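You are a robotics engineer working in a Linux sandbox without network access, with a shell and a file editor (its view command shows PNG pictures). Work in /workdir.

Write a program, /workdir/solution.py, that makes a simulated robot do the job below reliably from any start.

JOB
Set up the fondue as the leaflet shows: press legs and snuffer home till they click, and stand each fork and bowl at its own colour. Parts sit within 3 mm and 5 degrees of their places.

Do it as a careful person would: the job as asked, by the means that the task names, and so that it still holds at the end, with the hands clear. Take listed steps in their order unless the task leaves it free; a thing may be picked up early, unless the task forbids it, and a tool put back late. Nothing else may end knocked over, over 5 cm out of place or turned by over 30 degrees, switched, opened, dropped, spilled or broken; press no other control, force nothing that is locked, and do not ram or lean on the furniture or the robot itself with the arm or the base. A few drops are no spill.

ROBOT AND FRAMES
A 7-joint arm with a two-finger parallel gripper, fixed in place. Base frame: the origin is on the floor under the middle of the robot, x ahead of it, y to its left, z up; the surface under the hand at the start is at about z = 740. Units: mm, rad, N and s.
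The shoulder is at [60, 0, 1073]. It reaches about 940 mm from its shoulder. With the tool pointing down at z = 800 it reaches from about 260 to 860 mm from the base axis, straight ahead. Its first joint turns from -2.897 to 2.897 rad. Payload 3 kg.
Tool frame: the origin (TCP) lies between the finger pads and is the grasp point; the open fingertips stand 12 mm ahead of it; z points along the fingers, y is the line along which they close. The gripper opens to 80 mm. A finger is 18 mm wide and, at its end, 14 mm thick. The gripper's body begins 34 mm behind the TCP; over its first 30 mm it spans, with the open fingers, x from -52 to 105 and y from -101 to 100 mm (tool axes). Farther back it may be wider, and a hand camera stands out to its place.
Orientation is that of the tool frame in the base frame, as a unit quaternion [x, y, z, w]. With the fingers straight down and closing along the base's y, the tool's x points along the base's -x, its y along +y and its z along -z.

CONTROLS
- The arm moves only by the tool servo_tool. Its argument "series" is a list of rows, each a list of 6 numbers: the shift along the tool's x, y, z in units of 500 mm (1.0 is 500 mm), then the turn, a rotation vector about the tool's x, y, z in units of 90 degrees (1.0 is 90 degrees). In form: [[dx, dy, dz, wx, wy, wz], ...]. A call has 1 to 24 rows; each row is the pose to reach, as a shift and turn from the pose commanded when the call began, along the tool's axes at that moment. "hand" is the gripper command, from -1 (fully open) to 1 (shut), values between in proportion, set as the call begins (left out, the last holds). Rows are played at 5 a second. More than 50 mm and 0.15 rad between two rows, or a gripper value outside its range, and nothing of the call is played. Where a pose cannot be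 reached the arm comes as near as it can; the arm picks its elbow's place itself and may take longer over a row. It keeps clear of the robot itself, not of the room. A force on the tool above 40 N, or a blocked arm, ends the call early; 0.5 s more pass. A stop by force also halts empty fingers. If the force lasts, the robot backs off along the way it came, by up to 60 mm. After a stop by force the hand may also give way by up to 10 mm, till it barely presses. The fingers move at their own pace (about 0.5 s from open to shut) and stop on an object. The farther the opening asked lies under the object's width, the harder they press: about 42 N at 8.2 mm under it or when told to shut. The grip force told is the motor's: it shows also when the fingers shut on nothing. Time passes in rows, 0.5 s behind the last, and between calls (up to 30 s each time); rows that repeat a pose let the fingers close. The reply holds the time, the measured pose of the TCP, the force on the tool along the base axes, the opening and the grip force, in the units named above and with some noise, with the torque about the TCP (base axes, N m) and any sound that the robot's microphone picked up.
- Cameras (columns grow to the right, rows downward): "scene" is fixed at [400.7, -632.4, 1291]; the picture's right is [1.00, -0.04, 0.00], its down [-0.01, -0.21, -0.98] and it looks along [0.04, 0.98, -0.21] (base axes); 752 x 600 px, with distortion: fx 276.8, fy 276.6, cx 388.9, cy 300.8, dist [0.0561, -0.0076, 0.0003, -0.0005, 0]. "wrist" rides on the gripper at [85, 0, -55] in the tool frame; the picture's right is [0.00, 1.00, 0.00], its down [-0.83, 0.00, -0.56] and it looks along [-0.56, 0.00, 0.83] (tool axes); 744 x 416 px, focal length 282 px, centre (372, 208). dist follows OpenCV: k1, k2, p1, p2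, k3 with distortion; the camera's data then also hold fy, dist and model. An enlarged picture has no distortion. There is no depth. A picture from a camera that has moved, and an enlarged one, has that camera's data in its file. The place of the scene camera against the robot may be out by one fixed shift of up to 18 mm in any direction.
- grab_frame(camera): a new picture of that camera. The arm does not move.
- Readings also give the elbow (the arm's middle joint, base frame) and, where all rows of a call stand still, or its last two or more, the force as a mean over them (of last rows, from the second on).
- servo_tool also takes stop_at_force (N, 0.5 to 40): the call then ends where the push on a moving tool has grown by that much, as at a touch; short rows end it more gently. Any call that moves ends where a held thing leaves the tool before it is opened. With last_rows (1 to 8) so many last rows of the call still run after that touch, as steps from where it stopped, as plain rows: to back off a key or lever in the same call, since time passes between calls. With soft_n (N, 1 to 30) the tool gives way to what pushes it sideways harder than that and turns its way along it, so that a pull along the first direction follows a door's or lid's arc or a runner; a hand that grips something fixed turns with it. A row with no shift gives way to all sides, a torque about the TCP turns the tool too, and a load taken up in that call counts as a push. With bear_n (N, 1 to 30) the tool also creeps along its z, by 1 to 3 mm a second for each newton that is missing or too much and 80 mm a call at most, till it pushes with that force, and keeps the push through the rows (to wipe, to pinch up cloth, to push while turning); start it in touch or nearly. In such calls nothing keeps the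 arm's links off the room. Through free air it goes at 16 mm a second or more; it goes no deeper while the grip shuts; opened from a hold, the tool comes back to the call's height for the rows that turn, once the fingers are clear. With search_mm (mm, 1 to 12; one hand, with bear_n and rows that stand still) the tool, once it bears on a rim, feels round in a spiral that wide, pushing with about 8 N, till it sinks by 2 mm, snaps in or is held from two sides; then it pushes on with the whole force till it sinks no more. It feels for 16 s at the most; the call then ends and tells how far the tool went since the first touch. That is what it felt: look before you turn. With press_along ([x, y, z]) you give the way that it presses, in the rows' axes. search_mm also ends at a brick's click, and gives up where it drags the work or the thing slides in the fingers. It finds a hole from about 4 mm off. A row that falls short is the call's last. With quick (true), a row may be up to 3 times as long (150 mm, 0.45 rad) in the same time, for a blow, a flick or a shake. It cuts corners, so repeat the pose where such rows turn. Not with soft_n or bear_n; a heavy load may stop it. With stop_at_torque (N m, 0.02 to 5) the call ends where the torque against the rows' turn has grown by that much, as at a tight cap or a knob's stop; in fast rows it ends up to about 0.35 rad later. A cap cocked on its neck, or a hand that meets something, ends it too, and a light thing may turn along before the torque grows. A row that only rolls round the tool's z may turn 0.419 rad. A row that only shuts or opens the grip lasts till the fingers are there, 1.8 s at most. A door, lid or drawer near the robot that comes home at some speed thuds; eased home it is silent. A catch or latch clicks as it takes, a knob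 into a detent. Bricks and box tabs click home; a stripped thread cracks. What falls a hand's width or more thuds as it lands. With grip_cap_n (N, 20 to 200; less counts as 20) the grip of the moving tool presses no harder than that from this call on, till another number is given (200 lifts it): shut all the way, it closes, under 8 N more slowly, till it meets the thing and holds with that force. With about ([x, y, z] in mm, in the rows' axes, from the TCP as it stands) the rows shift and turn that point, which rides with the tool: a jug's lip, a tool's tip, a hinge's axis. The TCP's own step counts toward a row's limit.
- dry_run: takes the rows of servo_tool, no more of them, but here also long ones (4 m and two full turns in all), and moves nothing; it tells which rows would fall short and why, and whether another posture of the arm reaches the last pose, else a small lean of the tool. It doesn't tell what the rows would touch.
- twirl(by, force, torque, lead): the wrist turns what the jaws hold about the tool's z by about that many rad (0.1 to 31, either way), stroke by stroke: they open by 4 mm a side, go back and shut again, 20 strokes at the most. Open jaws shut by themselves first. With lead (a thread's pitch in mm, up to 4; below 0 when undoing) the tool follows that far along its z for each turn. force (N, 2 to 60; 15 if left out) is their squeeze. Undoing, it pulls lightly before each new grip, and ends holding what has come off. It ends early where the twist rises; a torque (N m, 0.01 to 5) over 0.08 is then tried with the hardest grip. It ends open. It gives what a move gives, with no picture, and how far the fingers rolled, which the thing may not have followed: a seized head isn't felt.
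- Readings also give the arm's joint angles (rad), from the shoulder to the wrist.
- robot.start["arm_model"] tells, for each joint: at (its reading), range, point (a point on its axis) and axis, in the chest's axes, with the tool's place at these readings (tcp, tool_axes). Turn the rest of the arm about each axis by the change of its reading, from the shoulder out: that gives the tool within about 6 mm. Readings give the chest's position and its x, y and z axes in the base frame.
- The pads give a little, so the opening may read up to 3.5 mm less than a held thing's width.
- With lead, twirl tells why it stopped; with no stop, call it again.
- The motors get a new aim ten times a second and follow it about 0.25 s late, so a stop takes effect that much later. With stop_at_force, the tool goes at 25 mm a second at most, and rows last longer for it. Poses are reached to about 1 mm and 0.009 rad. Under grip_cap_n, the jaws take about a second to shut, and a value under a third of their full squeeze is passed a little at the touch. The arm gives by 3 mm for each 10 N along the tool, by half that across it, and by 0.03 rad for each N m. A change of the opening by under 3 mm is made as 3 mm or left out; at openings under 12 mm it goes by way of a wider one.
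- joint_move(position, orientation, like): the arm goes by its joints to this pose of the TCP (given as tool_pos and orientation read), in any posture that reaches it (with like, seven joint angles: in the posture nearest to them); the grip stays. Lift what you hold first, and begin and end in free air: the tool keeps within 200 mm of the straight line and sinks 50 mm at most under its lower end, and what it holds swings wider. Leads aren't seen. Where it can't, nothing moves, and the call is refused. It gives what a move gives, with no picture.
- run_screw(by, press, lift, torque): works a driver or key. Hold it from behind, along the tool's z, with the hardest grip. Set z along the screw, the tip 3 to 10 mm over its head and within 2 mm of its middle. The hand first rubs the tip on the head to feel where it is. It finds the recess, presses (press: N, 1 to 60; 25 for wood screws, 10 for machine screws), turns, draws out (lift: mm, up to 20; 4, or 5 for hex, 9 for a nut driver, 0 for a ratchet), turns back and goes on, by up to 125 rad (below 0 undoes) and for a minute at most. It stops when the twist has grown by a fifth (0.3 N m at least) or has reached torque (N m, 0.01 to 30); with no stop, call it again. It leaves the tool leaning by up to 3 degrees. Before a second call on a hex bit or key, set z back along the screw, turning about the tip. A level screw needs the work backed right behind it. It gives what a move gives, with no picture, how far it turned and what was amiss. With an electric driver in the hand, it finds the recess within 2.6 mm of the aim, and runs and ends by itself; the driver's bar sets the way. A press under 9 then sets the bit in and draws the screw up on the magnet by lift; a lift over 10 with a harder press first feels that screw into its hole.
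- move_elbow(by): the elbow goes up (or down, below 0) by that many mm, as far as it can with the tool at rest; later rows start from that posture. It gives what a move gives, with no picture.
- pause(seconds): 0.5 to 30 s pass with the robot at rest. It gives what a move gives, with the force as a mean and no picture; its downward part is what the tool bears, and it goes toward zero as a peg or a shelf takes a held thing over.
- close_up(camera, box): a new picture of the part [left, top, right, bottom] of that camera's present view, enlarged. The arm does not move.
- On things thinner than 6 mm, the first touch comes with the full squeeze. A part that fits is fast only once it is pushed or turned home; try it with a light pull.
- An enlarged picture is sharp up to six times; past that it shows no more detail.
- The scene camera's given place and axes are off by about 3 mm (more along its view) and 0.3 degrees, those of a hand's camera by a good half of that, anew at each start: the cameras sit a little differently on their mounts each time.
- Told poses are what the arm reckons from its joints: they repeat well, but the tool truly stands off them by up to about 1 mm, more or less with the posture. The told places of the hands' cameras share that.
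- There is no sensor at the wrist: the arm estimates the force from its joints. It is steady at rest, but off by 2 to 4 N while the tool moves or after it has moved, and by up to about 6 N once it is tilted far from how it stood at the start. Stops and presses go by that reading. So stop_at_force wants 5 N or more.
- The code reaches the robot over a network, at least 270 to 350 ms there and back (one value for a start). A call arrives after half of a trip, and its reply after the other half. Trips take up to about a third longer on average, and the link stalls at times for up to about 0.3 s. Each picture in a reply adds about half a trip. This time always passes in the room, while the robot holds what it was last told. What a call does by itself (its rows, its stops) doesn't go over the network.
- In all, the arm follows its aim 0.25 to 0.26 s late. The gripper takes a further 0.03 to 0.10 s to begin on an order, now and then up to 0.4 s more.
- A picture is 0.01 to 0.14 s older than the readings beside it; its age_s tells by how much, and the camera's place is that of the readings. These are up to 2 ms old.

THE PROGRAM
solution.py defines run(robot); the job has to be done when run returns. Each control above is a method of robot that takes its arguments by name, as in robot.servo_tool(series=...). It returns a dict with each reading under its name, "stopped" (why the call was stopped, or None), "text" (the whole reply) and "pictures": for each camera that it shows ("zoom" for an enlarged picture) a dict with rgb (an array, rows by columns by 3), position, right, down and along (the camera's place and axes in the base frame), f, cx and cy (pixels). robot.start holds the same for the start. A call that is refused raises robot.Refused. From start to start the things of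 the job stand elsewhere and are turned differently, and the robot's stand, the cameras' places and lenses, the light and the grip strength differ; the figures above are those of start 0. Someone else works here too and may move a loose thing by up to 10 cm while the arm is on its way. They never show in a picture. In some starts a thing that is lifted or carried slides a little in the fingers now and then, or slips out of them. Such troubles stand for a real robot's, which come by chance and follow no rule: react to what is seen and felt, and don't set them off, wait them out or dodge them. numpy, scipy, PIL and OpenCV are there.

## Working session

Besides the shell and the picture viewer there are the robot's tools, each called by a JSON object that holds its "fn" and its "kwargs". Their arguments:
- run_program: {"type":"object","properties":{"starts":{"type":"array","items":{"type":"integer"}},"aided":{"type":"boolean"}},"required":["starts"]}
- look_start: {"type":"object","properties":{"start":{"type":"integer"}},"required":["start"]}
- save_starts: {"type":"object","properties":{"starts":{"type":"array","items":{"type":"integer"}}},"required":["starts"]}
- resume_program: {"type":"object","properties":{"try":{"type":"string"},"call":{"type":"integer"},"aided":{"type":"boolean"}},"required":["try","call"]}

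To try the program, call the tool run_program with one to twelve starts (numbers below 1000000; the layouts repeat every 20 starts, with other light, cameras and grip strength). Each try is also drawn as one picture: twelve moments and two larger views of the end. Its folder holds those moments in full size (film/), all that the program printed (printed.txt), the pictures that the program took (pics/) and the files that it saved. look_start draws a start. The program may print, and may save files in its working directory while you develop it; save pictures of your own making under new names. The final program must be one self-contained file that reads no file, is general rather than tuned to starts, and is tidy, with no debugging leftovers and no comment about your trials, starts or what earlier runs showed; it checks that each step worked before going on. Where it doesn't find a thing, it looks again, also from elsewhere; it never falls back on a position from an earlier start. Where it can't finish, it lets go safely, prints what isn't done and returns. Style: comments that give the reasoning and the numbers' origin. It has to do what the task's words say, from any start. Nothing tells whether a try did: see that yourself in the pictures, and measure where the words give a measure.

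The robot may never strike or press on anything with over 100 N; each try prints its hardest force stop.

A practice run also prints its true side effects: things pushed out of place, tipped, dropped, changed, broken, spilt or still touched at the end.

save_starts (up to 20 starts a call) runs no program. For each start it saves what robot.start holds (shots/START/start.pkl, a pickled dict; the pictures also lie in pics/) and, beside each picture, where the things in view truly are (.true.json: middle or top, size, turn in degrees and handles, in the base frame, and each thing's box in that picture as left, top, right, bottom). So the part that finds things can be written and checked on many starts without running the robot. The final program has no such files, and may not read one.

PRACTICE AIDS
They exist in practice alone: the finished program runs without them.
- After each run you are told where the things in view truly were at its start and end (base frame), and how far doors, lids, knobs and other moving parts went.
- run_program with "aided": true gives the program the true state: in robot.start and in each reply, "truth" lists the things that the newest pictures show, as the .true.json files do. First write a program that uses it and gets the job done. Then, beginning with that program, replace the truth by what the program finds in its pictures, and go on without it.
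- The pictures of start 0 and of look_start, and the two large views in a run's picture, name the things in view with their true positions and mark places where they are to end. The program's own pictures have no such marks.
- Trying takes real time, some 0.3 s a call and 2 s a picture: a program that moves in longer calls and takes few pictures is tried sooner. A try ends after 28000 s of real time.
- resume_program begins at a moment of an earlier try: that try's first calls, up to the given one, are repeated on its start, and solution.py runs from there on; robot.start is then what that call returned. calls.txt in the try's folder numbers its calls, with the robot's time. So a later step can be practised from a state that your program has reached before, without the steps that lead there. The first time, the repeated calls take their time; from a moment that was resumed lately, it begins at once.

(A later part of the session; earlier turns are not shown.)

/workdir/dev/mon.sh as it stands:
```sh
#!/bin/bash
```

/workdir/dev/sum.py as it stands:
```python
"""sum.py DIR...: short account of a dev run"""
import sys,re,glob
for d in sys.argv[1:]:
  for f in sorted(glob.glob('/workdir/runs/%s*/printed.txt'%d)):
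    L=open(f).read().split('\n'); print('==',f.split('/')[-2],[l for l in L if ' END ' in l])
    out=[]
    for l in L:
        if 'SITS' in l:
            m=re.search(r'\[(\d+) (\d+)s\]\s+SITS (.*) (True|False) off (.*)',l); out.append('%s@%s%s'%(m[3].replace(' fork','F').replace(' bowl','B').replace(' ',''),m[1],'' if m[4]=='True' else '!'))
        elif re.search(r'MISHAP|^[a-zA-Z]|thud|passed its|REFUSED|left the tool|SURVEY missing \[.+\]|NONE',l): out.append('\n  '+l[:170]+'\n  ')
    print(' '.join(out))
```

```bash
cd /workdir; python3 dev/sum.py 028; ps aux | grep -c mon.sh
```

```text
== 028_start12 ['[1146 2689s] END cpu 290 mem 570']

  [29 203s] MISHAP in take it is not between the fingers
   
  burner: it is not between the fingers
   burner@57 snuffer@77 leg1@98 leg2@124 leg3@145 leg4@167 ring@188 pot@210 
  [242 682s]     servo_tool STOP  ['heard: thud'] z 1009.3 gap 20.2
   
  [252 699s] MISHAP in check it is not at its seat
   
  white fork: it is not at its seat
   
  [267 725s] MISHAP in check it is not at its seat
   
  [277 765s] PLAN white fork (40.2 14.4 19.6 lean 92.2 yaw 154) NONE 0.9s
   
  white fork: no grip takes it to its seat
   purpleF@300 yellowF@320 greenF@340 blueF@362 redF@387 redF@414! redF@437 blueF@463 greenF@497 yellowF@515! yellowF@539! yellowF@558! yellowF@589! yellowF@616! yellowF@640! yellowF@672! yellowF@699 purpleF@731! purpleF@755! purpleF@786! purpleF@804 
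  [804 2059s] PLAN white fork (39.7 14.9 20.7 lean 92.2 yaw 154) NONE 0.7s
   
  white fork: no grip takes it to its seat
   purpleF@808 yellowF@811 greenF@814 blueF@816 redF@818 
  [818 2082s] PLAN white fork (39.8 15.0 21.5 lean 92.2 yaw 154) NONE 0.5s
   
  white fork: no grip takes it to its seat
   
  [818 2083s] PLAN white fork (39.8 15.0 21.5 lean 92.2 yaw 154) NONE 0.4s
   
  white fork: no grip takes it to its seat
   purpleF@821 yellowF@824 greenF@827 blueF@830 redF@832 
  [832 2104s] PLAN white fork (39.7 14.9 21.4 lean 92.2 yaw 154) NONE 0.5s
   
  white fork: no grip takes it to its seat
   
  [832 2104s] PLAN white fork (39.7 14.9 21.4 lean 92.2 yaw 154) NONE 0.7s
   
  white fork: no grip takes it to its seat
   purpleF@835 yellowF@838 greenF@841 blueF@843 redF@846 greenB@875 
  [886 2256s] MISHAP in take it is not between the fingers
   
  yellow bowl: it is not between the fingers
   
  [908 2309s] MISHAP in take it is not between the fingers
   
  yellow bowl: it is not between the fingers
   yellowB@940 redB@967 greenB@975 yellowB@979 redB@982 purpleF@985 yellowF@988 greenF@991 blueF@994 redF@997 pot@1000 
  [1000 2492s] PLAN white fork (39.5 14.8 22.0 lean 92.2 yaw 154) NONE 0.6s
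   
  white fork: no grip takes it to its seat
   
  [1000 2492s] PLAN white fork (39.5 14.8 22.0 lean 92.2 yaw 154) NONE 0.6s
   
  white fork: no grip takes it to its seat
   purpleF@1002 yellowF@1005 greenF@1008 blueF@1011 redF@1014 
  [1014 2509s] PLAN white fork (39.5 14.9 21.8 lean 92.2 yaw 154) NONE 0.2s
   
  white fork: no grip takes it to its seat
   
  [1014 2509s] PLAN white fork (39.5 14.9 21.8 lean 92.2 yaw 154) NONE 0.2s
   
  white fork: no grip takes it to its seat
   purpleF@1016 yellowF@1019 greenF@1022 blueF@1024 redF@1027 
  [1027 2526s] PLAN white fork (39.5 14.9 21.9 lean 92.2 yaw 154) NONE 0.3s
   
  white fork: no grip takes it to its seat
   
  [1027 2527s] PLAN white fork (39.5 14.9 21.9 lean 92.2 yaw 154) NONE 0.2s
   
  white fork: no grip takes it to its seat
   purpleF@1029 yellowF@1032 greenF@1035 blueF@1038 redF@1041 greenB@1048 yellowB@1052 redB@1055 purpleF@1058 yellowF@1061 greenF@1064 blueF@1066 redF@1069 pot@1072 
  [1072 2586s] PLAN white fork (39.7 14.9 22.1 lean 92.2 yaw 154) NONE 0.3s
   
  white fork: no grip takes it to its seat
   
  [1072 2586s] PLAN white fork (39.7 14.9 22.1 lean 92.2 yaw 154) NONE 0.2s
   
  white fork: no grip takes it to its seat
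   purpleF@1074 yellowF@1077 greenF@1080 blueF@1082 redF@1085 
  [1085 2604s] PLAN white fork (39.7 14.9 22.1 lean 92.2 yaw 154) NONE 0.7s
   
  white fork: no grip takes it to its seat
   
  [1085 2605s] PLAN white fork (39.7 14.9 22.1 lean 92.2 yaw 154) NONE 0.5s
   
  white fork: no grip takes it to its seat
   purpleF@1087 yellowF@1090 greenF@1093 blueF@1096 redF@1099 
  [1099 2623s] PLAN white fork (39.7 15.0 22.1 lean 92.2 yaw 154) NONE 0.2s
   
  white fork: no grip takes it to its seat
   
  [1099 2623s] PLAN white fork (39.7 15.0 22.1 lean 92.2 yaw 154) NONE 0.2s
   
  white fork: no grip takes it to its seat
   purpleF@1102 yellowF@1105 greenF@1108 blueF@1111 redF@1114 greenB@1121 yellowB@1125 redB@1128 purpleF@1131 yellowF@1134 greenF@1137 blueF@1140 redF@1143 pot@1146 
  Not set up: white fork
  
== 028_start13 ['[1241 3219s] END cpu 379 mem 556']

  [44 253s] SURVEY missing ['green bowl']
   burner@67 snuffer@87 leg1@106 leg2@128 leg3@149 leg4@173 ring@193 pot@214 whiteF@238 purpleF@272 yellowF@295 greenF@317 blueF@347 redF@373 redF@412! redF@441! redF@483! redF@506! redF@528! redF@574 blueF@596! blueF@621! blueF@650! blueF@673 greenF@715 
  [722 1959s] MISHAP in take it is not between the fingers
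   
  yellow fork: it is not between the fingers
   yellowF@734! yellowF@762 purpleF@780! purpleF@827! purpleF@865! purpleF@887! purpleF@918 whiteF@944! whiteF@970! whiteF@997 whiteF@1005 purpleF@1009 yellowF@1016 greenF@1020 blueF@1023 redF@1026 
  green bowl: it is nowhere to be seen
   
  [1070 2750s] PLAN yellow bowl (396.4 -35.4 3.4 lean 0.1 yaw 2) NONE 15.6s
   
  [1077 2792s] MISHAP in take it is not between the fingers
   
  yellow bowl: it is not between the fingers
   
  [1090 2836s] PLAN yellow bowl (396.4 -35.4 3.4 lean 0.1 yaw 2) NONE 8.9s
   yellowB@1114 redB@1138 greenB@1203 greenB@1210 yellowB@1213 redB@1216 whiteF@1223 purpleF@1227 yellowF@1230 greenF@1233 blueF@1236 redF@1239 pot@1241 
  The fondue is set up.
  
== 028_start20 ['[957 2345s] END cpu 223 mem 556']
burner@41 snuffer@61 leg1@84 leg2@108 leg3@135 leg4@157 
  [168 495s]     servo_tool STOP stopped in row 4: the held thing left the tool; the commanded pose is now t [] z 812.1 gap 0.0
   
  [168 495s] MISHAP in bring stopped in row 4: the held thing left the tool
   
  ring: stopped in row 4: the held thing left the tool
   ring@194 pot@214 whiteF@238 purpleF@257 yellowF@276 greenF@302 blueF@325 redF@346 redF@382! redF@415 blueF@439! blueF@475! blueF@515! blueF@551! blueF@575! blueF@598! blueF@621 greenF@656! greenF@689! greenF@733! greenF@775 yellowF@796 purpleF@817 whiteF@837 whiteF@841 purpleF@844 yellowF@847 greenF@849 blueF@851 redF@853 greenB@874 yellowB@898 redB@923 greenB@931 yellowB@935 redB@938 whiteF@941 purpleF@944 yellowF@947 greenF@949 blueF@951 redF@954 pot@957 
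  The fondue is set up.
  
== 028_start24 ['[1228 3643s] END cpu 891 mem 522']

  [28 212s] MISHAP in take it is not between the fingers
   
  burner: it is not between the fingers
   burner@56 snuffer@77 leg1@102 leg2@125 
  [130 438s] MISHAP in take it is not where it was
   
  leg 3: it is not where it was
   
  leg 3: it is nowhere to be seen
   leg4@304 
  leg 3: it is nowhere to be seen
   whiteF@464 purpleF@494 yellowF@518 greenF@542 blueF@567 redF@593 redF@614! redF@639! redF@660! redF@688! redF@712 blueF@754! blueF@776! blueF@805! blueF@829 greenF@854 yellowF@876! yellowF@896! yellowF@919! yellowF@950 purpleF@971 whiteF@994! whiteF@1018 whiteF@1022 purpleF@1025 yellowF@1028 greenF@1031 blueF@1033 redF@1036 
  [1046 3293s]     servo_tool STOP stopped in row 6: the held thing left the tool; the commanded pose is now t [] z 849.2 gap 0.0
   
  [1046 3293s] MISHAP in bring stopped in row 6: the held thing left the tool
   
  green bowl: stopped in row 6: the held thing left the tool
   greenB@1078 
  [1082 3378s]    REFUSED joint_move it found no way there; nothing moved {'position': [243.08, 563.77, 1120.0], 'like': [-0.32, -0.45, 1.55, 2.01, -0.05, 0.93, 1.21]} from
   yellowB@1101 redB@1124 greenB@1128 yellowB@1131 redB@1134 whiteF@1137 purpleF@1140 yellowF@1143 greenF@1146 blueF@1149 redF@1152 
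  [1177 3582s] PLAN leg 3 (302.2 -129.2 13.8 lean 90.1 yaw -90) NONE 0.3s
   
  leg 3: no grip takes it to its seat
   
  [1177 3583s] PLAN leg 3 (302.2 -129.2 13.8 lean 90.1 yaw -90) NONE 0.3s
   
  leg 3: no grip takes it to its seat
   greenB@1181 yellowB@1184 redB@1187 whiteF@1190 purpleF@1192 yellowF@1194 greenF@1197 blueF@1199 redF@1202 
  [1202 3612s] PLAN leg 3 (302.3 -129.2 13.8 lean 90.1 yaw -90) NONE 0.3s
   
  leg 3: no grip takes it to its seat
   
  [1202 3612s] PLAN leg 3 (302.3 -129.2 13.8 lean 90.1 yaw -90) NONE 0.3s
   
  leg 3: no grip takes it to its seat
   greenB@1205 yellowB@1208 redB@1211 whiteF@1214 purpleF@1216 yellowF@1219 greenF@1222 blueF@1225 redF@1228 
  Not set up: leg 3, ring, pot
  
== 028_start26 ['[1000 2691s] END cpu 480 mem 532']

  [30 192s] MISHAP in take it is not between the fingers
   
  burner: it is not between the fingers
   burner@57 snuffer@76 leg1@97 leg2@120 
  [125 404s] MISHAP in take it is not where it was
   
  leg 3: it is not where it was
   
  [244 1102s] PLAN leg 3 (-351.8 -115.3 8.6 lean 79.0 yaw 91) NONE 0.3s
   
  leg 3: no grip takes it to its seat
   leg4@265 
  [265 1155s] PLAN leg 3 (-351.5 -115.0 8.2 lean 79.0 yaw 91) NONE 0.7s
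   
  leg 3: no grip takes it to its seat
   whiteF@290 purpleF@315 yellowF@338 greenF@358 blueF@384 redF@409 redF@451 blueF@493! blueF@535! blueF@555! blueF@574! blueF@595 greenF@615! greenF@656 yellowF@680 purpleF@700! purpleF@723 whiteF@742! whiteF@763! whiteF@781! whiteF@808 whiteF@812 purpleF@815 yellowF@818 greenF@821 blueF@824 redF@826 greenB@847 yellowB@868 
  [872 2429s] MISHAP in take it is not where it was
   
  red bowl: it is not where it was
   redB@899 greenB@903 yellowB@906 redB@909 whiteF@912 purpleF@915 yellowF@917 greenF@920 blueF@922 redF@924 
  [928 2529s] MISHAP in take it is not where it was
   
  leg 3: it is not where it was
   
  [949 2622s] PLAN leg 3 (-263.6 17.1 5.7 lean 89.3 yaw -89) NONE 0.6s
   
  leg 3: no grip takes it to its seat
   
  [949 2623s] PLAN leg 3 (-263.6 17.1 5.7 lean 89.3 yaw -89) NONE 0.9s
   
  leg 3: no grip takes it to its seat
   greenB@953 yellowB@956 redB@959 whiteF@962 purpleF@965 yellowF@968 greenF@970 blueF@972 redF@975 
  [975 2659s] PLAN leg 3 (-263.6 17.2 5.8 lean 89.3 yaw -89) NONE 0.6s
   
  leg 3: no grip takes it to its seat
   
  [975 2659s] PLAN leg 3 (-263.6 17.2 5.8 lean 89.3 yaw -89) NONE 0.6s
   
  leg 3: no grip takes it to its seat
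   greenB@978 yellowB@981 redB@984 whiteF@987 purpleF@990 yellowF@993 greenF@995 blueF@997 redF@1000 
  Not set up: leg 3, ring, pot
  
== 028_start29 ['[1485 3254s] END cpu 325 mem 545']
burner@38 snuffer@59 leg1@80 leg2@103 leg3@128 leg4@152 ring@172 pot@191 whiteF@214 purpleF@241 yellowF@263 
  [267 764s]    REFUSED joint_move it found no way there; nothing moved {'position': [404.85, 418.73, 1120.0], 'like': [-0.49, -0.66, 1.26, 2.17, 0.46, 0.98, 0.58]} from [-
   greenF@290 blueF@311 redF@332 redF@356! redF@374 blueF@401! blueF@420! blueF@463! blueF@504! blueF@522! blueF@549! blueF@569! blueF@601! blueF@622! blueF@643! greenF@684 yellowF@705! yellowF@729! yellowF@756 purpleF@781! purpleF@828 whiteF@851! whiteF@876! whiteF@894! whiteF@914! whiteF@933! whiteF@953! whiteF@995! whiteF@1030! whiteF@1054! whiteF@1097 whiteF@1101 purpleF@1104 yellowF@1107 greenF@1110 redF@1113 blueF@1135 whiteF@1139! purpleF@1142 yellowF@1144 greenF@1147 blueF@1149 redF@1152 whiteF@1171! whiteF@1192! whiteF@1217! whiteF@1253! whiteF@1304! whiteF@1322 whiteF@1326 purpleF@1328 yellowF@1331 greenF@1334 blueF@1337 redF@1340 greenB@1362 
  [1371 3018s] MISHAP in take it is not between the fingers
   
  yellow bowl: it is not between the fingers
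   
  [1390 3058s] MISHAP in take it is not between the fingers
   
  yellow bowl: it is not between the fingers
   yellowB@1422 
  [1425 3145s] MISHAP in ascend the arm fell 69 mm short
   
  red bowl: the arm fell 69 mm short
   redB@1452 greenB@1460 yellowB@1464 redB@1467 whiteF@1470 purpleF@1473 yellowF@1476 greenF@1478 blueF@1480 redF@1482 pot@1485 
  The fondue is set up.
  
== 028_start30 ['[1456 4413s] END cpu 1244 mem 602']

  [28 208s] MISHAP in take it is not between the fingers
   
  burner: it is not between the fingers
   burner@55 snuffer@77 leg1@100 
  [111 376s]     servo_tool STOP stopped in row 4: the held thing left the tool; the commanded pose is now t [] z 862.3 gap 0.0
   
  [111 376s] MISHAP in bring stopped in row 4: the held thing left the tool
   
  leg 2: stopped in row 4: the held thing left the tool
   
  leg 2: it is nowhere to be seen
   leg3@313 leg4@335 
  leg 2: it is nowhere to be seen
   whiteF@548 purpleF@576 yellowF@600 greenF@621 blueF@643 redF@667 redF@695 blueF@718! blueF@737 greenF@770! greenF@793 yellowF@827! yellowF@847 purpleF@873 whiteF@900! whiteF@925! whiteF@950! whiteF@991! whiteF@1010! whiteF@1034! whiteF@1076! whiteF@1097 whiteF@1101 purpleF@1104 yellowF@1107 greenF@1110 blueF@1113 redF@1116 greenB@1136 
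  [1147 3510s] MISHAP in take it is not between the fingers
   
  yellow bowl: it is not between the fingers
   yellowB@1177 redB@1197 greenB@1205 yellowB@1209 redB@1212 whiteF@1215 purpleF@1218 yellowF@1220 greenF@1223 blueF@1225 redF@1228 
  [1393 4325s] PLAN leg 2 (-443.4 8.1 32.5 lean 94.3 yaw 90) NONE 0.3s
   
  leg 2: no grip takes it to its seat
   
  [1393 4326s] PLAN leg 2 (-443.4 8.1 32.5 lean 94.3 yaw 90) NONE 0.3s
   
  leg 2: no grip takes it to its seat
   greenB@1403 yellowB@1407 redB@1410 whiteF@1413 purpleF@1415 yellowF@1418 greenF@1421 blueF@1423 redF@1425 
  [1425 4371s] PLAN leg 2 (-443.3 7.9 32.5 lean 94.3 yaw 90) NONE 0.4s
   
  leg 2: no grip takes it to its seat
   
  [1425 4372s] PLAN leg 2 (-443.3 7.9 32.5 lean 94.3 yaw 90) NONE 0.3s
   
  leg 2: no grip takes it to its seat
   greenB@1432 yellowB@1436 redB@1439 whiteF@1442 purpleF@1445 yellowF@1448 greenF@1451 blueF@1453 redF@1456 
  Not set up: leg 2, ring, pot
  
== 028_start31 ['[1684 4199s] END cpu 861 mem 530']
burner@41 snuffer@62 leg1@83 leg2@105 
  [110 398s] MISHAP in take it is not where it was
   
  leg 3: it is not where it was
   
  leg 3: it is nowhere to be seen
   leg4@306 
  [388 1974s] PLAN leg 3 (204.8 -135.5 14.4 lean 88.6 yaw 90) NONE 0.6s
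   
  leg 3: no grip takes it to its seat
   whiteF@412 purpleF@435 yellowF@459 greenF@485 blueF@508 redF@529 redF@556 blueF@582! blueF@607! blueF@644! blueF@669! blueF@697 greenF@722! greenF@748! greenF@774! greenF@795! greenF@819! greenF@843! greenF@866! greenF@907 yellowF@928 purpleF@958! purpleF@978 whiteF@1009! whiteF@1033! whiteF@1065! whiteF@1100! whiteF@1144! whiteF@1165! whiteF@1201 whiteF@1205 purpleF@1208 yellowF@1210 greenF@1213 blueF@1215 redF@1218 
  [1246 3479s] MISHAP in put it does not go into its seat
   
  green bowl: it does not go into its seat
   greenB@1278 
  [1289 3577s] MISHAP in take it is not between the fingers
   
  yellow bowl: it is not between the fingers
   
  [1330 3643s] MISHAP in put it does not go into its seat
   
  yellow bowl: it does not go into its seat
   yellowB@1358 redB@1380 greenB@1388 yellowB@1392 redB@1395 whiteF@1398! purpleF@1401 yellowF@1404 greenF@1407 blueF@1410 redF@1412 
  [1412 3792s] PLAN leg 3 (204.3 -135.7 12.9 lean 88.6 yaw 90) NONE 0.3s
   
  leg 3: no grip takes it to its seat
   
  [1412 3793s] PLAN leg 3 (204.3 -135.7 12.9 lean 88.6 yaw 90) NONE 0.3s
   
  leg 3: no grip takes it to its seat
   whiteF@1429! whiteF@1470! whiteF@1492! whiteF@1537! whiteF@1572! whiteF@1603 whiteF@1607 purpleF@1610 yellowF@1613 greenF@1616 blueF@1619 redF@1622 greenB@1629 yellowB@1633 redB@1636 whiteF@1639 purpleF@1642 yellowF@1645 greenF@1648 blueF@1651 redF@1654 
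  [1654 4159s] PLAN leg 3 (204.5 -135.8 12.6 lean 88.6 yaw 90) NONE 0.3s
   
  leg 3: no grip takes it to its seat
   
  [1654 4159s] PLAN leg 3 (204.5 -135.8 12.6 lean 88.6 yaw 90) NONE 0.3s
   
  leg 3: no grip takes it to its seat
   greenB@1660 yellowB@1664 redB@1667 whiteF@1670 purpleF@1673 yellowF@1676 greenF@1679 blueF@1681 redF@1684 
  Not set up: leg 3, ring, pot
  
== 028_start34 []

  [31 208s] SURVEY missing ['green bowl']
   
  [39 234s] MISHAP in take it is not between the fingers
   
  burner: it is not between the fingers
   burner@76 snuffer@98 leg1@119 leg2@141 leg3@164 leg4@185 ring@204 pot@228 whiteF@251 purpleF@273 yellowF@294 greenF@319 blueF@341 redF@365 redF@393 blueF@420! blueF@453! blueF@483! blueF@503! blueF@535! blueF@561! blueF@580! blueF@620 greenF@645! greenF@676 yellowF@704! yellowF@734 purpleF@772! purpleF@794 whiteF@825! whiteF@866! whiteF@889 whiteF@893 purpleF@896 yellowF@899 greenF@902 blueF@905 redF@908
== 028_start36 ['[1168 2745s] END cpu 284 mem 550']

  [33 210s] MISHAP in take it is not between the fingers
   
  burner: it is not between the fingers
   burner@61 snuffer@81 leg1@104 leg2@126 leg3@150 leg4@174 ring@193 
  [205 594s]     servo_tool STOP stopped in row 5: the held thing left the tool; the commanded pose is now t [] z 869.5 gap 0.0
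   
  [205 594s] MISHAP in bring stopped in row 5: the held thing left the tool
   
  pot: stopped in row 5: the held thing left the tool
   pot@238 whiteF@264 purpleF@288 yellowF@312 
  [322 902s]     servo_tool STOP stopped in row 5: the held thing left the tool; the commanded pose is now t [] z 833.5 gap 0.0
   
  [322 902s] MISHAP in bring stopped in row 5: the held thing left the tool
   
  green fork: stopped in row 5: the held thing left the tool
   greenF@360 blueF@387 redF@407 redF@427! redF@468 blueF@492! blueF@515 greenF@552 yellowF@581! yellowF@606! yellowF@627! yellowF@665 purpleF@689! purpleF@728! purpleF@762 whiteF@785! whiteF@818! whiteF@837! whiteF@870! whiteF@894 whiteF@898 purpleF@901 yellowF@904 greenF@907 blueF@910 redF@913 greenB@933 
  [942 2343s] MISHAP in take it is not between the fingers
   
  yellow bowl: it is not between the fingers
   
  [961 2378s] MISHAP in take it is not between the fingers
   
  yellow bowl: it is not between the fingers
   
  [978 2411s] MISHAP in take it is not between the fingers
   
  yellow bowl: it is not between the fingers
   
  [997 2445s] MISHAP in take it is not between the fingers
   
  yellow bowl: it is not between the fingers
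   
  [1016 2481s] MISHAP in take it is not between the fingers
   
  yellow bowl: it is not between the fingers
   
  [1033 2514s] MISHAP in take it is not between the fingers
   
  yellow bowl: it is not between the fingers
   redB@1064 
  [1075 2594s] PLAN yellow bowl (-220.7 -18.8 3.5 lean 0.4 yaw -1) NONE 0.8s
   
  [1075 2595s] PLAN yellow bowl (395.5 -136.3 3.6 lean 0.1 yaw 0) NONE 1.1s
   
  [1075 2596s] PLAN yellow bowl (395.5 -46.5 3.5 lean 0.2 yaw -0) NONE 0.9s
   
  [1075 2597s] PLAN yellow bowl (260.8 66.4 3.9 lean 0.0 yaw -0) NONE 1.0s
   
  yellow bowl: no grip takes it to its seat
   greenB@1083 redB@1087 whiteF@1090 purpleF@1093 yellowF@1096 greenF@1099 blueF@1102 redF@1105 pot@1108 
  [1108 2648s] PLAN yellow bowl (-221.2 -18.5 3.5 lean 0.4 yaw -1) NONE 0.6s
   
  [1108 2649s] PLAN yellow bowl (394.9 -136.3 3.6 lean 0.1 yaw 0) NONE 0.9s
   
  [1108 2649s] PLAN yellow bowl (394.9 -46.5 3.5 lean 0.2 yaw -0) NONE 0.5s
   
  [1108 2650s] PLAN yellow bowl (260.4 66.5 3.9 lean 0.0 yaw -0) NONE 1.1s
   
  yellow bowl: no grip takes it to its seat
   
  [1108 2652s] PLAN yellow bowl (-221.2 -18.5 3.5 lean 0.4 yaw -1) NONE 1.2s
   
  [1108 2653s] PLAN yellow bowl (394.9 -136.3 3.6 lean 0.1 yaw 0) NONE 1.4s
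   
  [1108 2654s] PLAN yellow bowl (394.9 -46.5 3.5 lean 0.2 yaw -0) NONE 0.6s
   
  [1108 2654s] PLAN yellow bowl (260.4 66.5 3.9 lean 0.0 yaw -0) NONE 0.4s
   
  yellow bowl: no grip takes it to its seat
   greenB@1114 redB@1118 whiteF@1121 purpleF@1124 yellowF@1127 greenF@1130 blueF@1133 redF@1136 pot@1138 
  [1138 2700s] PLAN yellow bowl (-220.9 -18.6 3.8 lean 0.4 yaw -1) NONE 0.8s
   
  [1138 2701s] PLAN yellow bowl (395.3 -135.9 3.9 lean 0.1 yaw 0) NONE 0.8s
   
  [1138 2701s] PLAN yellow bowl (395.2 -46.1 3.8 lean 0.2 yaw -0) NONE 0.7s
   
  [1138 2702s] PLAN yellow bowl (260.5 66.8 4.3 lean 0.0 yaw -0) NONE 0.3s
   
  yellow bowl: no grip takes it to its seat
   
  [1138 2702s] PLAN yellow bowl (-220.9 -18.6 3.8 lean 0.4 yaw -1) NONE 0.6s
   
  [1138 2703s] PLAN yellow bowl (395.3 -135.9 3.9 lean 0.1 yaw 0) NONE 0.5s
   
  [1138 2703s] PLAN yellow bowl (395.2 -46.1 3.8 lean 0.2 yaw -0) NONE 0.4s
   
  [1138 2704s] PLAN yellow bowl (260.5 66.8 4.3 lean 0.0 yaw -0) NONE 0.4s
   
  yellow bowl: no grip takes it to its seat
   greenB@1144 redB@1148 whiteF@1151 purpleF@1154 yellowF@1157 greenF@1160 blueF@1163 redF@1166 pot@1168 
  Not set up: yellow bowl
  
1
```

```bash
cd /workdir; cat src/f_job.py | sed -n 1,360p
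```

```text
# ---------------------------------------------------------------------------------------------
# The job
# ---------------------------------------------------------------------------------------------

HOVER = 70  # from this far above a grip, the part is in the middle of the wrist camera's picture
HIGH = TABLE + 380  # joint moves sink 50 mm at most, and the leaflet's top is 280 over the table
JUMP = 1.0  # the cost of changing the arm's posture
AWKWARD = 10  # a plan that costs more than this comes very near a joint's limit or another thing

# tool: its pose in the part's frame; pick, place: the tool at both ends; way: the carry between
# (empty for righting a fork); relay: whether it ends on a tray instead of at the seat.
Plan = namedtuple("Plan", "cost grip tool pick way place relay", defaults=[None] * 6)


def course(plan):
    return [plan.pick, *plan.way, plan.place]


def leave(part, grip):
    """How far the hand rises until its fingertips, at most 15 mm under the TCP, clear the part."""
    return part.shape.height - grip.tool[2, 3] + 25


def across_points(tool):
    """Whether the fingers close within 12 degrees of a fork's y axis."""
    return abs(tool[0, 1]) < 0.2


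class Job:
    def __init__(self, robot):
        self.arm = Arm(robot)
        self.chain, self.scene = self.arm.chain, Scene(self.arm.chain.shoulder)
        self.board = self.scene.board
        self.held = None  # the pose of the part in the fingers, in the tool frame
        self.picked_at = None  # the tool's pose when it took that part
        self.way_back = []  # the carry that led to where the hand is, reversed
        self.trim = 0.0  # how far towards the tool's x a fork has to seem to lean to be plumb

    # -- Getting about -------------------------------------------------------------------------

    def staging(self, T):
        """A pose high over T, at a distance from the shoulder where the arm has postures to
        choose from."""
        out = (carried(T, (0, 0, -207)) - self.chain.shoulder) * (1, 1, 0)
        return at_height(shifted(T, unit(out) * np.clip(norm(out), 400, 560) - out), HIGH)

    def arrival(self, relief, start, onward=(), shunned=()):
        """The cost of coming to start in a posture that lasts through the onward poses, and the
        joint move (pose, posture) that is needed for it, if any."""
        def way_from(T):
            return [T, *relief.travel(T, start), *onward]

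        def allowed(q):
            return np.all([np.ones(len(q)), *(norm(q - old, axis=1) > 0.4 for old in shunned)], 0)

        chain, now, cost = self.chain, self.arm.joints[None], np.inf
        if allowed(now)[0]:
            cost = strain(chain.follow(now, way_from(self.arm.aim), relief)[1])[0]
        if cost > JUMP:
            # Postures that suit the way's end are followed backwards to its beginning.
            way = way_from(self.staging(start))
            q, slack = chain.postures(way[-1][None], 64, relief, varied=True)
            q, least = chain.follow(q, way[::-1], relief)
            q = q[(slack >= 0) & (least >= 0) & allowed(q)]
            if len(q):
                # Postures far from the joints' middles tend to leave no way on afterwards.
                costs = (JUMP + strain(chain.follow(q, way, relief)[1])
                         + 0.03 * abs(q - now).sum(1) + 0.15 * abs(q[:, 0]))
                if costs.min() < cost:
                    return costs.min(), (way[0], q[costs.argmin()])
        return cost, None

    def ascend(self, relief):
        """Up into free air, since joint moves don't heed the room. Close to the shoulder the
        present posture may not get there straight: it steps aside, or goes back as it came."""
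        arm, here, back = self.arm, self.arm.aim, self.way_back
        self.way_back = []
        down = tool_pose(here[:3, 3], bearing(here[:3, 1]) - 90 * DEG)
        axis = pose(self.chain.shoulder)
        asides = [self.staging(axis @ spin(a) @ inv(axis) @ T)
                  for T in (here, down) for a in (0, 0.4, -0.4, 0.8, -0.8)]
        for top in (HIGH,) if back else (HIGH, HIGH - 50, HIGH - 100):
            for aside in (*asides, here):
                way = relief.travel(here, at_height(aside, top))
                if (self.chain.follow(arm.joints[None], [here, *way], relief)[1][0] >= 0
                        and arm.reaches(way)):
                    return arm.travel(way)
        if not back:
            raise Mishap("the arm finds no way up")
        arm.travel(back)
        return self.ascend(relief)

    def go(self, goal, onward=()):
        """Takes the empty hand to goal. The robot's own dry run has the last word on a way; and a
        joint move may be refused, or end in another posture than was asked."""
        arm, relief, shunned = self.arm, self.scene.relief(), []
        for _ in range(6):
            cost, jump = self.arrival(relief, goal, onward, shunned)
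            if np.isinf(cost):
                break
            if jump:
                self.ascend(relief)
                try:
                    arm.jump(*jump)
                except arm.robot.Refused:
                    shunned.append(jump[1])
                    continue
            way = relief.travel(arm.aim, goal)
            slack = self.chain.follow(arm.joints[None], [arm.aim, *way, *onward], relief)[1]
            if strain(slack)[0] < cost + 2 and arm.reaches([*way, *onward]):
                self.way_back = []
                return arm.travel(way)
            shunned += [arm.joints, jump[1]] if jump else [arm.joints]
        raise Mishap("the arm finds no posture for it")

    def pose_costs(self, relief, poses, gap, floor=TRAY):
        """For each tool pose, what it costs in room for the hand and in strain on the arm."""
        costs = relief.tightness(poses, gap, floor)
        # The fingers close about level, and point down or sideways.
        costs[(abs(poses[:, 2, 1]) > 0.3) | (poses[:, 2, 2] > -0.15)] = np.inf
        free = np.isfinite(costs)
        if free.any():
            slack = self.chain.postures(poses[free], 8, relief)[1].reshape(-1, 8).max(1)
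            costs[free] += 0.5 * strain(slack)
        return costs

    def look_at(self, target, distance, facing=None, tilt=-20):
        """Points the wrist camera at the target, if possible from this distance, towards this
        bearing and with this tilt of the tool in degrees (at -34 it looks straight down)."""
        relief, poses, costs = self.scene.relief(), [], []
        for a in np.arange(0, 360, 15) * DEG:
            for change in (0, -12, 12, 24):
                T = tool_pose(target, a, (tilt + change) * DEG)
                # A little before the picture's middle, as the fingers hide its far side.
                poses.append(shifted(T, target - carried(T @ self.arm.mount,
                                                         (0, -0.12 * distance, distance))))
                costs.append(abs(change) / 20 + (0.4 * apart(T, self.arm.aim)[1] if facing is None
                                                 else 2 * abs(wrapped(a - facing))))
        poses = np.array(poses)
        costs, best = costs + self.pose_costs(relief, poses, 80), (np.inf, 0)
        for i in np.argsort(costs)[:10]:
            if costs[i] < best[0]:
                best = min(best, (costs[i] + self.arrival(relief, poses[i])[0], i))
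        if best[0] > AWKWARD and distance < 380:
            return self.look_at(target, distance + 60, facing, tilt)
        if np.isinf(best[0]):
            raise Mishap("there is no place to look from")
        return self.go(poses[best[1]])

    # -- Finding things ------------------------------------------------------------------------

    def find_board(self):
        """Looks for the board's round edge and then for the turn at which its fittings match:
        first from where the arm stands, then from high up in a fan of directions."""
        arm = self.arm
        for degrees in (None, 25, 0, 50, -25, 75, -50):
            if degrees is not None:
                a = degrees * DEG
                T = tool_pose(self.chain.shoulder * (1, 1, 0) + 450 * heading(a) + UP * HIGH,
                              a, -12 * DEG)
                arm.jump(T, (a, -0.2, 0, 2.1, 0, 0.9, 0))
            view, found = arm.view(), []
            ahead = view.eye + view.camera[:3, 2] * (TABLE - view.eye[2]) / view.camera[2, 2]
            for T in sweep(view, BOARD_EDGE, [pose(UP * TABLE)], ahead, 400, 4, 3):
                T = max((T @ spin(a * DEG) for a in range(0, 360, 3)),
                        key=lambda T: scores(view, BOARD, T, stacked(grid(8, 2.7)), 2.7).max())
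                found.append(self.scene.refined([view], self.board, T, ROUGH))
            if found and max(f[1] for f in found) > 1.2 * MATCH:
                self.board.pose = max(found, key=lambda f: f[1])[0]
                return
        raise Mishap("the board is nowhere to be seen")

    def study_board(self):
        """Views from four sides give the camera's mount, the board's pose and its colours."""
        ahead, views = bearing(self.board.pose[:3, 1]), []
        for side, tilt in ((0, -32), (75, -8), (0, 8), (-75, -8)):
            self.look_at(self.board.middle, 250, ahead + side * DEG, tilt)
            views.append(self.arm.view())
        self.board.pose = self.scene.refined(views, self.board, self.board.pose, ROUGH)[0]
        self.board.pose, self.arm.mount = calibrated(views, self.board.pose, self.arm.told_mount)
        tubes = places_by_colour(views, self.board.pose, TUBES, np.vstack(
            [circle(0, 0, 75, 7.2, 8)[0], np.outer((50, 56, 62), UP)]), FORK_COLOURS)
        coasters = places_by_colour(views, self.board.pose, COASTERS,
                                    circle(0, 0, 25, 31.2, 24)[0], BOWL_COLOURS)
        self.scene.parts = make_parts(self.board, tubes, coasters)

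    def pick_out(self, view, parts, centre, reach, anyhow, least):
        """Notes those of the parts that match better than least in the view. Gives the places of
        the doubtful matches, the best first."""
        doubts = []
        for part in parts:
            if part.pose is None:
                found = self.scene.candidates(view, part, centre, reach, anyhow)
                if found and found[0][1] > least:
                    part.pose, part.untouched, part.view = found[0][0], not anyhow, view
                    if part.untouched and part.packed is LEG_IN_CUP:
                        self.scene.fittings.append(Thing("cup", CUP, part.pose))
                else:
                    doubts += [(value, carried(T, part.shape.hull)) for T, value in found]
        return [hull for value, hull in sorted(doubts, key=lambda d: -d[0]) if value > 0.5 * MATCH]

    def hunt(self, parts, centre, reach, anyhow=False, sides=3):
        """Looks over a round patch, from one side after another, until the parts are found. The
        surroundings of doubtful matches are enlarged and searched again."""
        centre, facing = np.r_[centre[:2], self.board.pose[2, 3] + CLUTTER], None
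        for _ in range(sides):
            if all(part.pose is not None for part in parts):
                break
            self.look_at(centre, 1.5 * reach, facing)
            facing, enlarged = bearing(-self.arm.tool[:3, 0]) + 120 * DEG, []
            for hull in self.pick_out(self.arm.view(), parts, centre, reach, anyhow, SURE):
                middle = hull.mean(0)
                if (len(enlarged) < 3 and any(part.pose is None for part in parts)
                        and all(norm(middle - other) > 45 for other in enlarged)):
                    enlarged.append(middle)
                    view = self.arm.view(np.vstack([hull, circle(*middle, 70, 8)[0]]))
                    self.pick_out(view, parts, middle, 90, anyhow, 1.1 * MATCH)

    def survey(self):
        """The parts lie on two trays, one on either side of the board."""
        stove, table_ware = self.scene.parts[:8], self.scene.parts[8:]
        for parts, side in ((table_ware[::-1], -1), (stove[::-1], 1)):
            self.hunt(parts, carried(self.board.pose, (310 * side, -20, 0)), 220)
        self.scene.floor_spots = [part.pose for part in stove if part.pose is not None
                                  and part.shape in (BURNER, SNUFFER, POT)]
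        # The legs are all alike: the nearest is taken first, which frees the others.
        legs = [part for part in stove if part.shape is LEG and part.pose is not None]
        for leg, T in zip(legs, sorted((leg.pose for leg in legs), key=lambda T: norm(T[:2, 3]))):
            leg.pose = T

    def find(self, part):
        """Looks for a part that was moved or dropped: near its last place, then everywhere."""
        patches = [(carried(self.board.pose, (x, y, 0)), 190) for x, y in (
            (0, 0), (250, -60), (-250, -60), (400, 80), (-400, 80))]
        if part.last_pose is not None:
            last = carried(part.last_pose, part.shape.probe)
            patches = [(last, 150), *sorted(patches, key=lambda patch: norm(patch[0] - last))]
            if norm(last[:2] - self.scene.seat(part)[:2, 3]) < 30:
                part.pose = self.scene.seat(part, part.last_pose)
                with suppress(Mishap):
                    self.look_at(part.middle, 190, tilt=-8)
                    self.check(part, lambda part: False)
                    return True
        part.pose, part.disproved = None, []
        for centre, reach in patches:
            for _ in range(3):
                with suppress(Mishap):
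                    self.hunt([part], centre, reach, True, 2)
                if part.pose is None:
                    break
                with suppress(Mishap):
                    if self.confirm(part):
                        return True
                part.disproved.append(part.middle)
                part.pose = None
        print(f"{part.name}: it is nowhere to be seen")
        return False

    def confirm(self, part):
        """A second view, across the first, gives the part's height and tilt, or disproves it."""
        first = part.view
        self.look_at(part.middle, 190, bearing(first.camera[:3, 2]) + 90 * DEG, -8)
        second = self.arm.view(np.vstack([part.hull - 20 * UP, part.hull + 20 * UP]))
        ray = unit(part.middle - first.eye)
        across = unit(np.cross(ray, first.camera[:3, 0]))
        T, value = self.scene.refined(
            [first, second], part, part.pose, (1.5, 1.5, 10, 0.1, 0.1, 0.05), part.loose,
            pose(carried(part.pose, part.shape.probe), np.c_[across, np.cross(ray, across), ray]))
        if value > MATCH:
            part.pose = T
        return value > MATCH

    # -- One part's cycle ----------------------------------------------------------------------

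    def plan(self, part, target):
        """The cheapest grip, turn at the start and turn at the target, with the carry between."""
        relief, best = self.scene.relief(part), Plan(np.inf)
        spins = np.array([spin(2 * np.pi * i / part.folds) for i in range(part.folds)])
        floor = min(TRAY, part.hull[:, 2].min() - self.board.pose[2, 3])
        for grip in sorted(part.grips, key=lambda grip: grip.cost):
            if grip.cost > best.cost - 0.3:
                break
            picks, places = (T @ spins @ grip.tool for T in (part.pose, target))
            costs = self.pose_costs(relief, picks, grip.opening, floor)
            if np.isinf(costs).all():
                continue
            costs += [0.1 * apart(T, self.arm.aim)[1]
                      + sum(apart(T, old)[1] < 0.4 for old in part.failed_picks) for T in picks]
            cosines = (np.einsum("iab,jab->ij", picks[:, :3, :3], places[:, :3, :3]) - 1) / 2
            costs = (costs[:, None] + self.pose_costs(relief, places, grip.width + 8)
                     + grip.cost + 0.3 * np.arccos(np.clip(cosines, -1, 1)))
            cloud = np.vstack([HAND, finger_points(grip.width),
                               carried(inv(grip.tool), part.shape.hull)])
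            for trial in range(16):
                i, j = np.unravel_index(costs.argmin(), costs.shape)
                if not costs[i, j] < best.cost - 0.3 or (trial > 5 and best.grip):
                    break
                carries = relief.carries(picks[i], places[j], cloud, leave(part, grip))
                for effort, way in carries[:4]:
                    if costs[i, j] + effort < best.cost - 0.3:
                        plan = Plan(0, grip, spins[i] @ grip.tool, picks[i], way, places[j])
                        cost = (costs[i, j] + effort + self.arrival(
                            relief, shifted(plan.pick, UP * HOVER), course(plan))[0])
                        if cost < best.cost:
                            best = plan._replace(cost=cost)
                near = [np.cos(2 * np.pi * (np.arange(part.folds) - k) / part.folds) > 0.85
                        for k in (i, j)]
                costs[np.ix_(*near)] = np.inf
        return best

    def relay(self, part, bound):
        """A plan for setting the part down where another has left room, if that carry and the one
        from there to the seat both cost less than bound."""
        now, spots = part.pose, []
        for spot in self.scene.vacant_spots(part):
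            part.pose = spot
            spots.append((self.plan(part, self.scene.seat(part)).cost, spot))
        part.pose = now
        for cost, spot in sorted(spots, key=lambda option: option[0]):
            if cost < bound:
                plan = self.plan(part, spot)
                if plan.cost < bound:
                    return plan._replace(relay=True)
        return None

    def righting_plan(self, part):
        """A grip from above on the end of a fork in its tube, best across the line through its
        points. Where a neighbour leaves no room for that, another grip serves to turn that line
        along the row of tubes, so that the fork can lean across the row."""
        relief, best = self.scene.relief(part), Plan(np.inf)
        if lean(part.pose) > 5.6 * DEG:  # it can lean so far only across that line
            part.pose = part.pose @ spin(wrapped(bearing(part.pose[2]) + 90 * DEG, np.pi))
        seat = self.scene.seat(part, part.pose)
        outwards = bearing(seat[:3, :3].T @ (seat[:3, 3] - self.board.middle))
        turned = seat @ spin(wrapped(outwards + 90 * DEG, np.pi))
        for angle in np.add.outer((0, 10, -10, 45, -45, 90), (0, 180)).ravel() * DEG:
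            tool = tool_pose(UP * 201, angle)
            grip = Grip(abs(np.sin(angle)) * 6 if across_points(tool) else 6, tool, 12, 24)
            pick, place = part.pose @ tool, (seat if across_points(tool) else turned) @ tool
            hidden = ~in_sight(carried(seat, np.outer(range(60, 210, 10), UP)),
                               carried(place, CAMERA), self.scene.things(part))
            cost = (grip.cost + 0.1 * apart(pick, self.arm.aim)[1] + 3 * hidden.mean()
                    + self.pose_costs(relief, np.array([pick, place]), grip.opening).sum())
            if cost < best.cost:
                cost += self.arrival(relief, shifted(pick, UP * HOVER), [pick, place])[0]
            if cost < best.cost:
                best = Plan(cost, grip, tool, pick, [], place)
        return best

    def take(self, part, plan):
        """Looks from above and again from between the fingers, since it may have been moved."""
        arm, views = self.arm, []

        def seen(shape, doubt, least):
            views.append(arm.view())
            if self.in_tube(part):
                return self.seen_at_seat(part, views)
            T, value = self.scene.refined(
```

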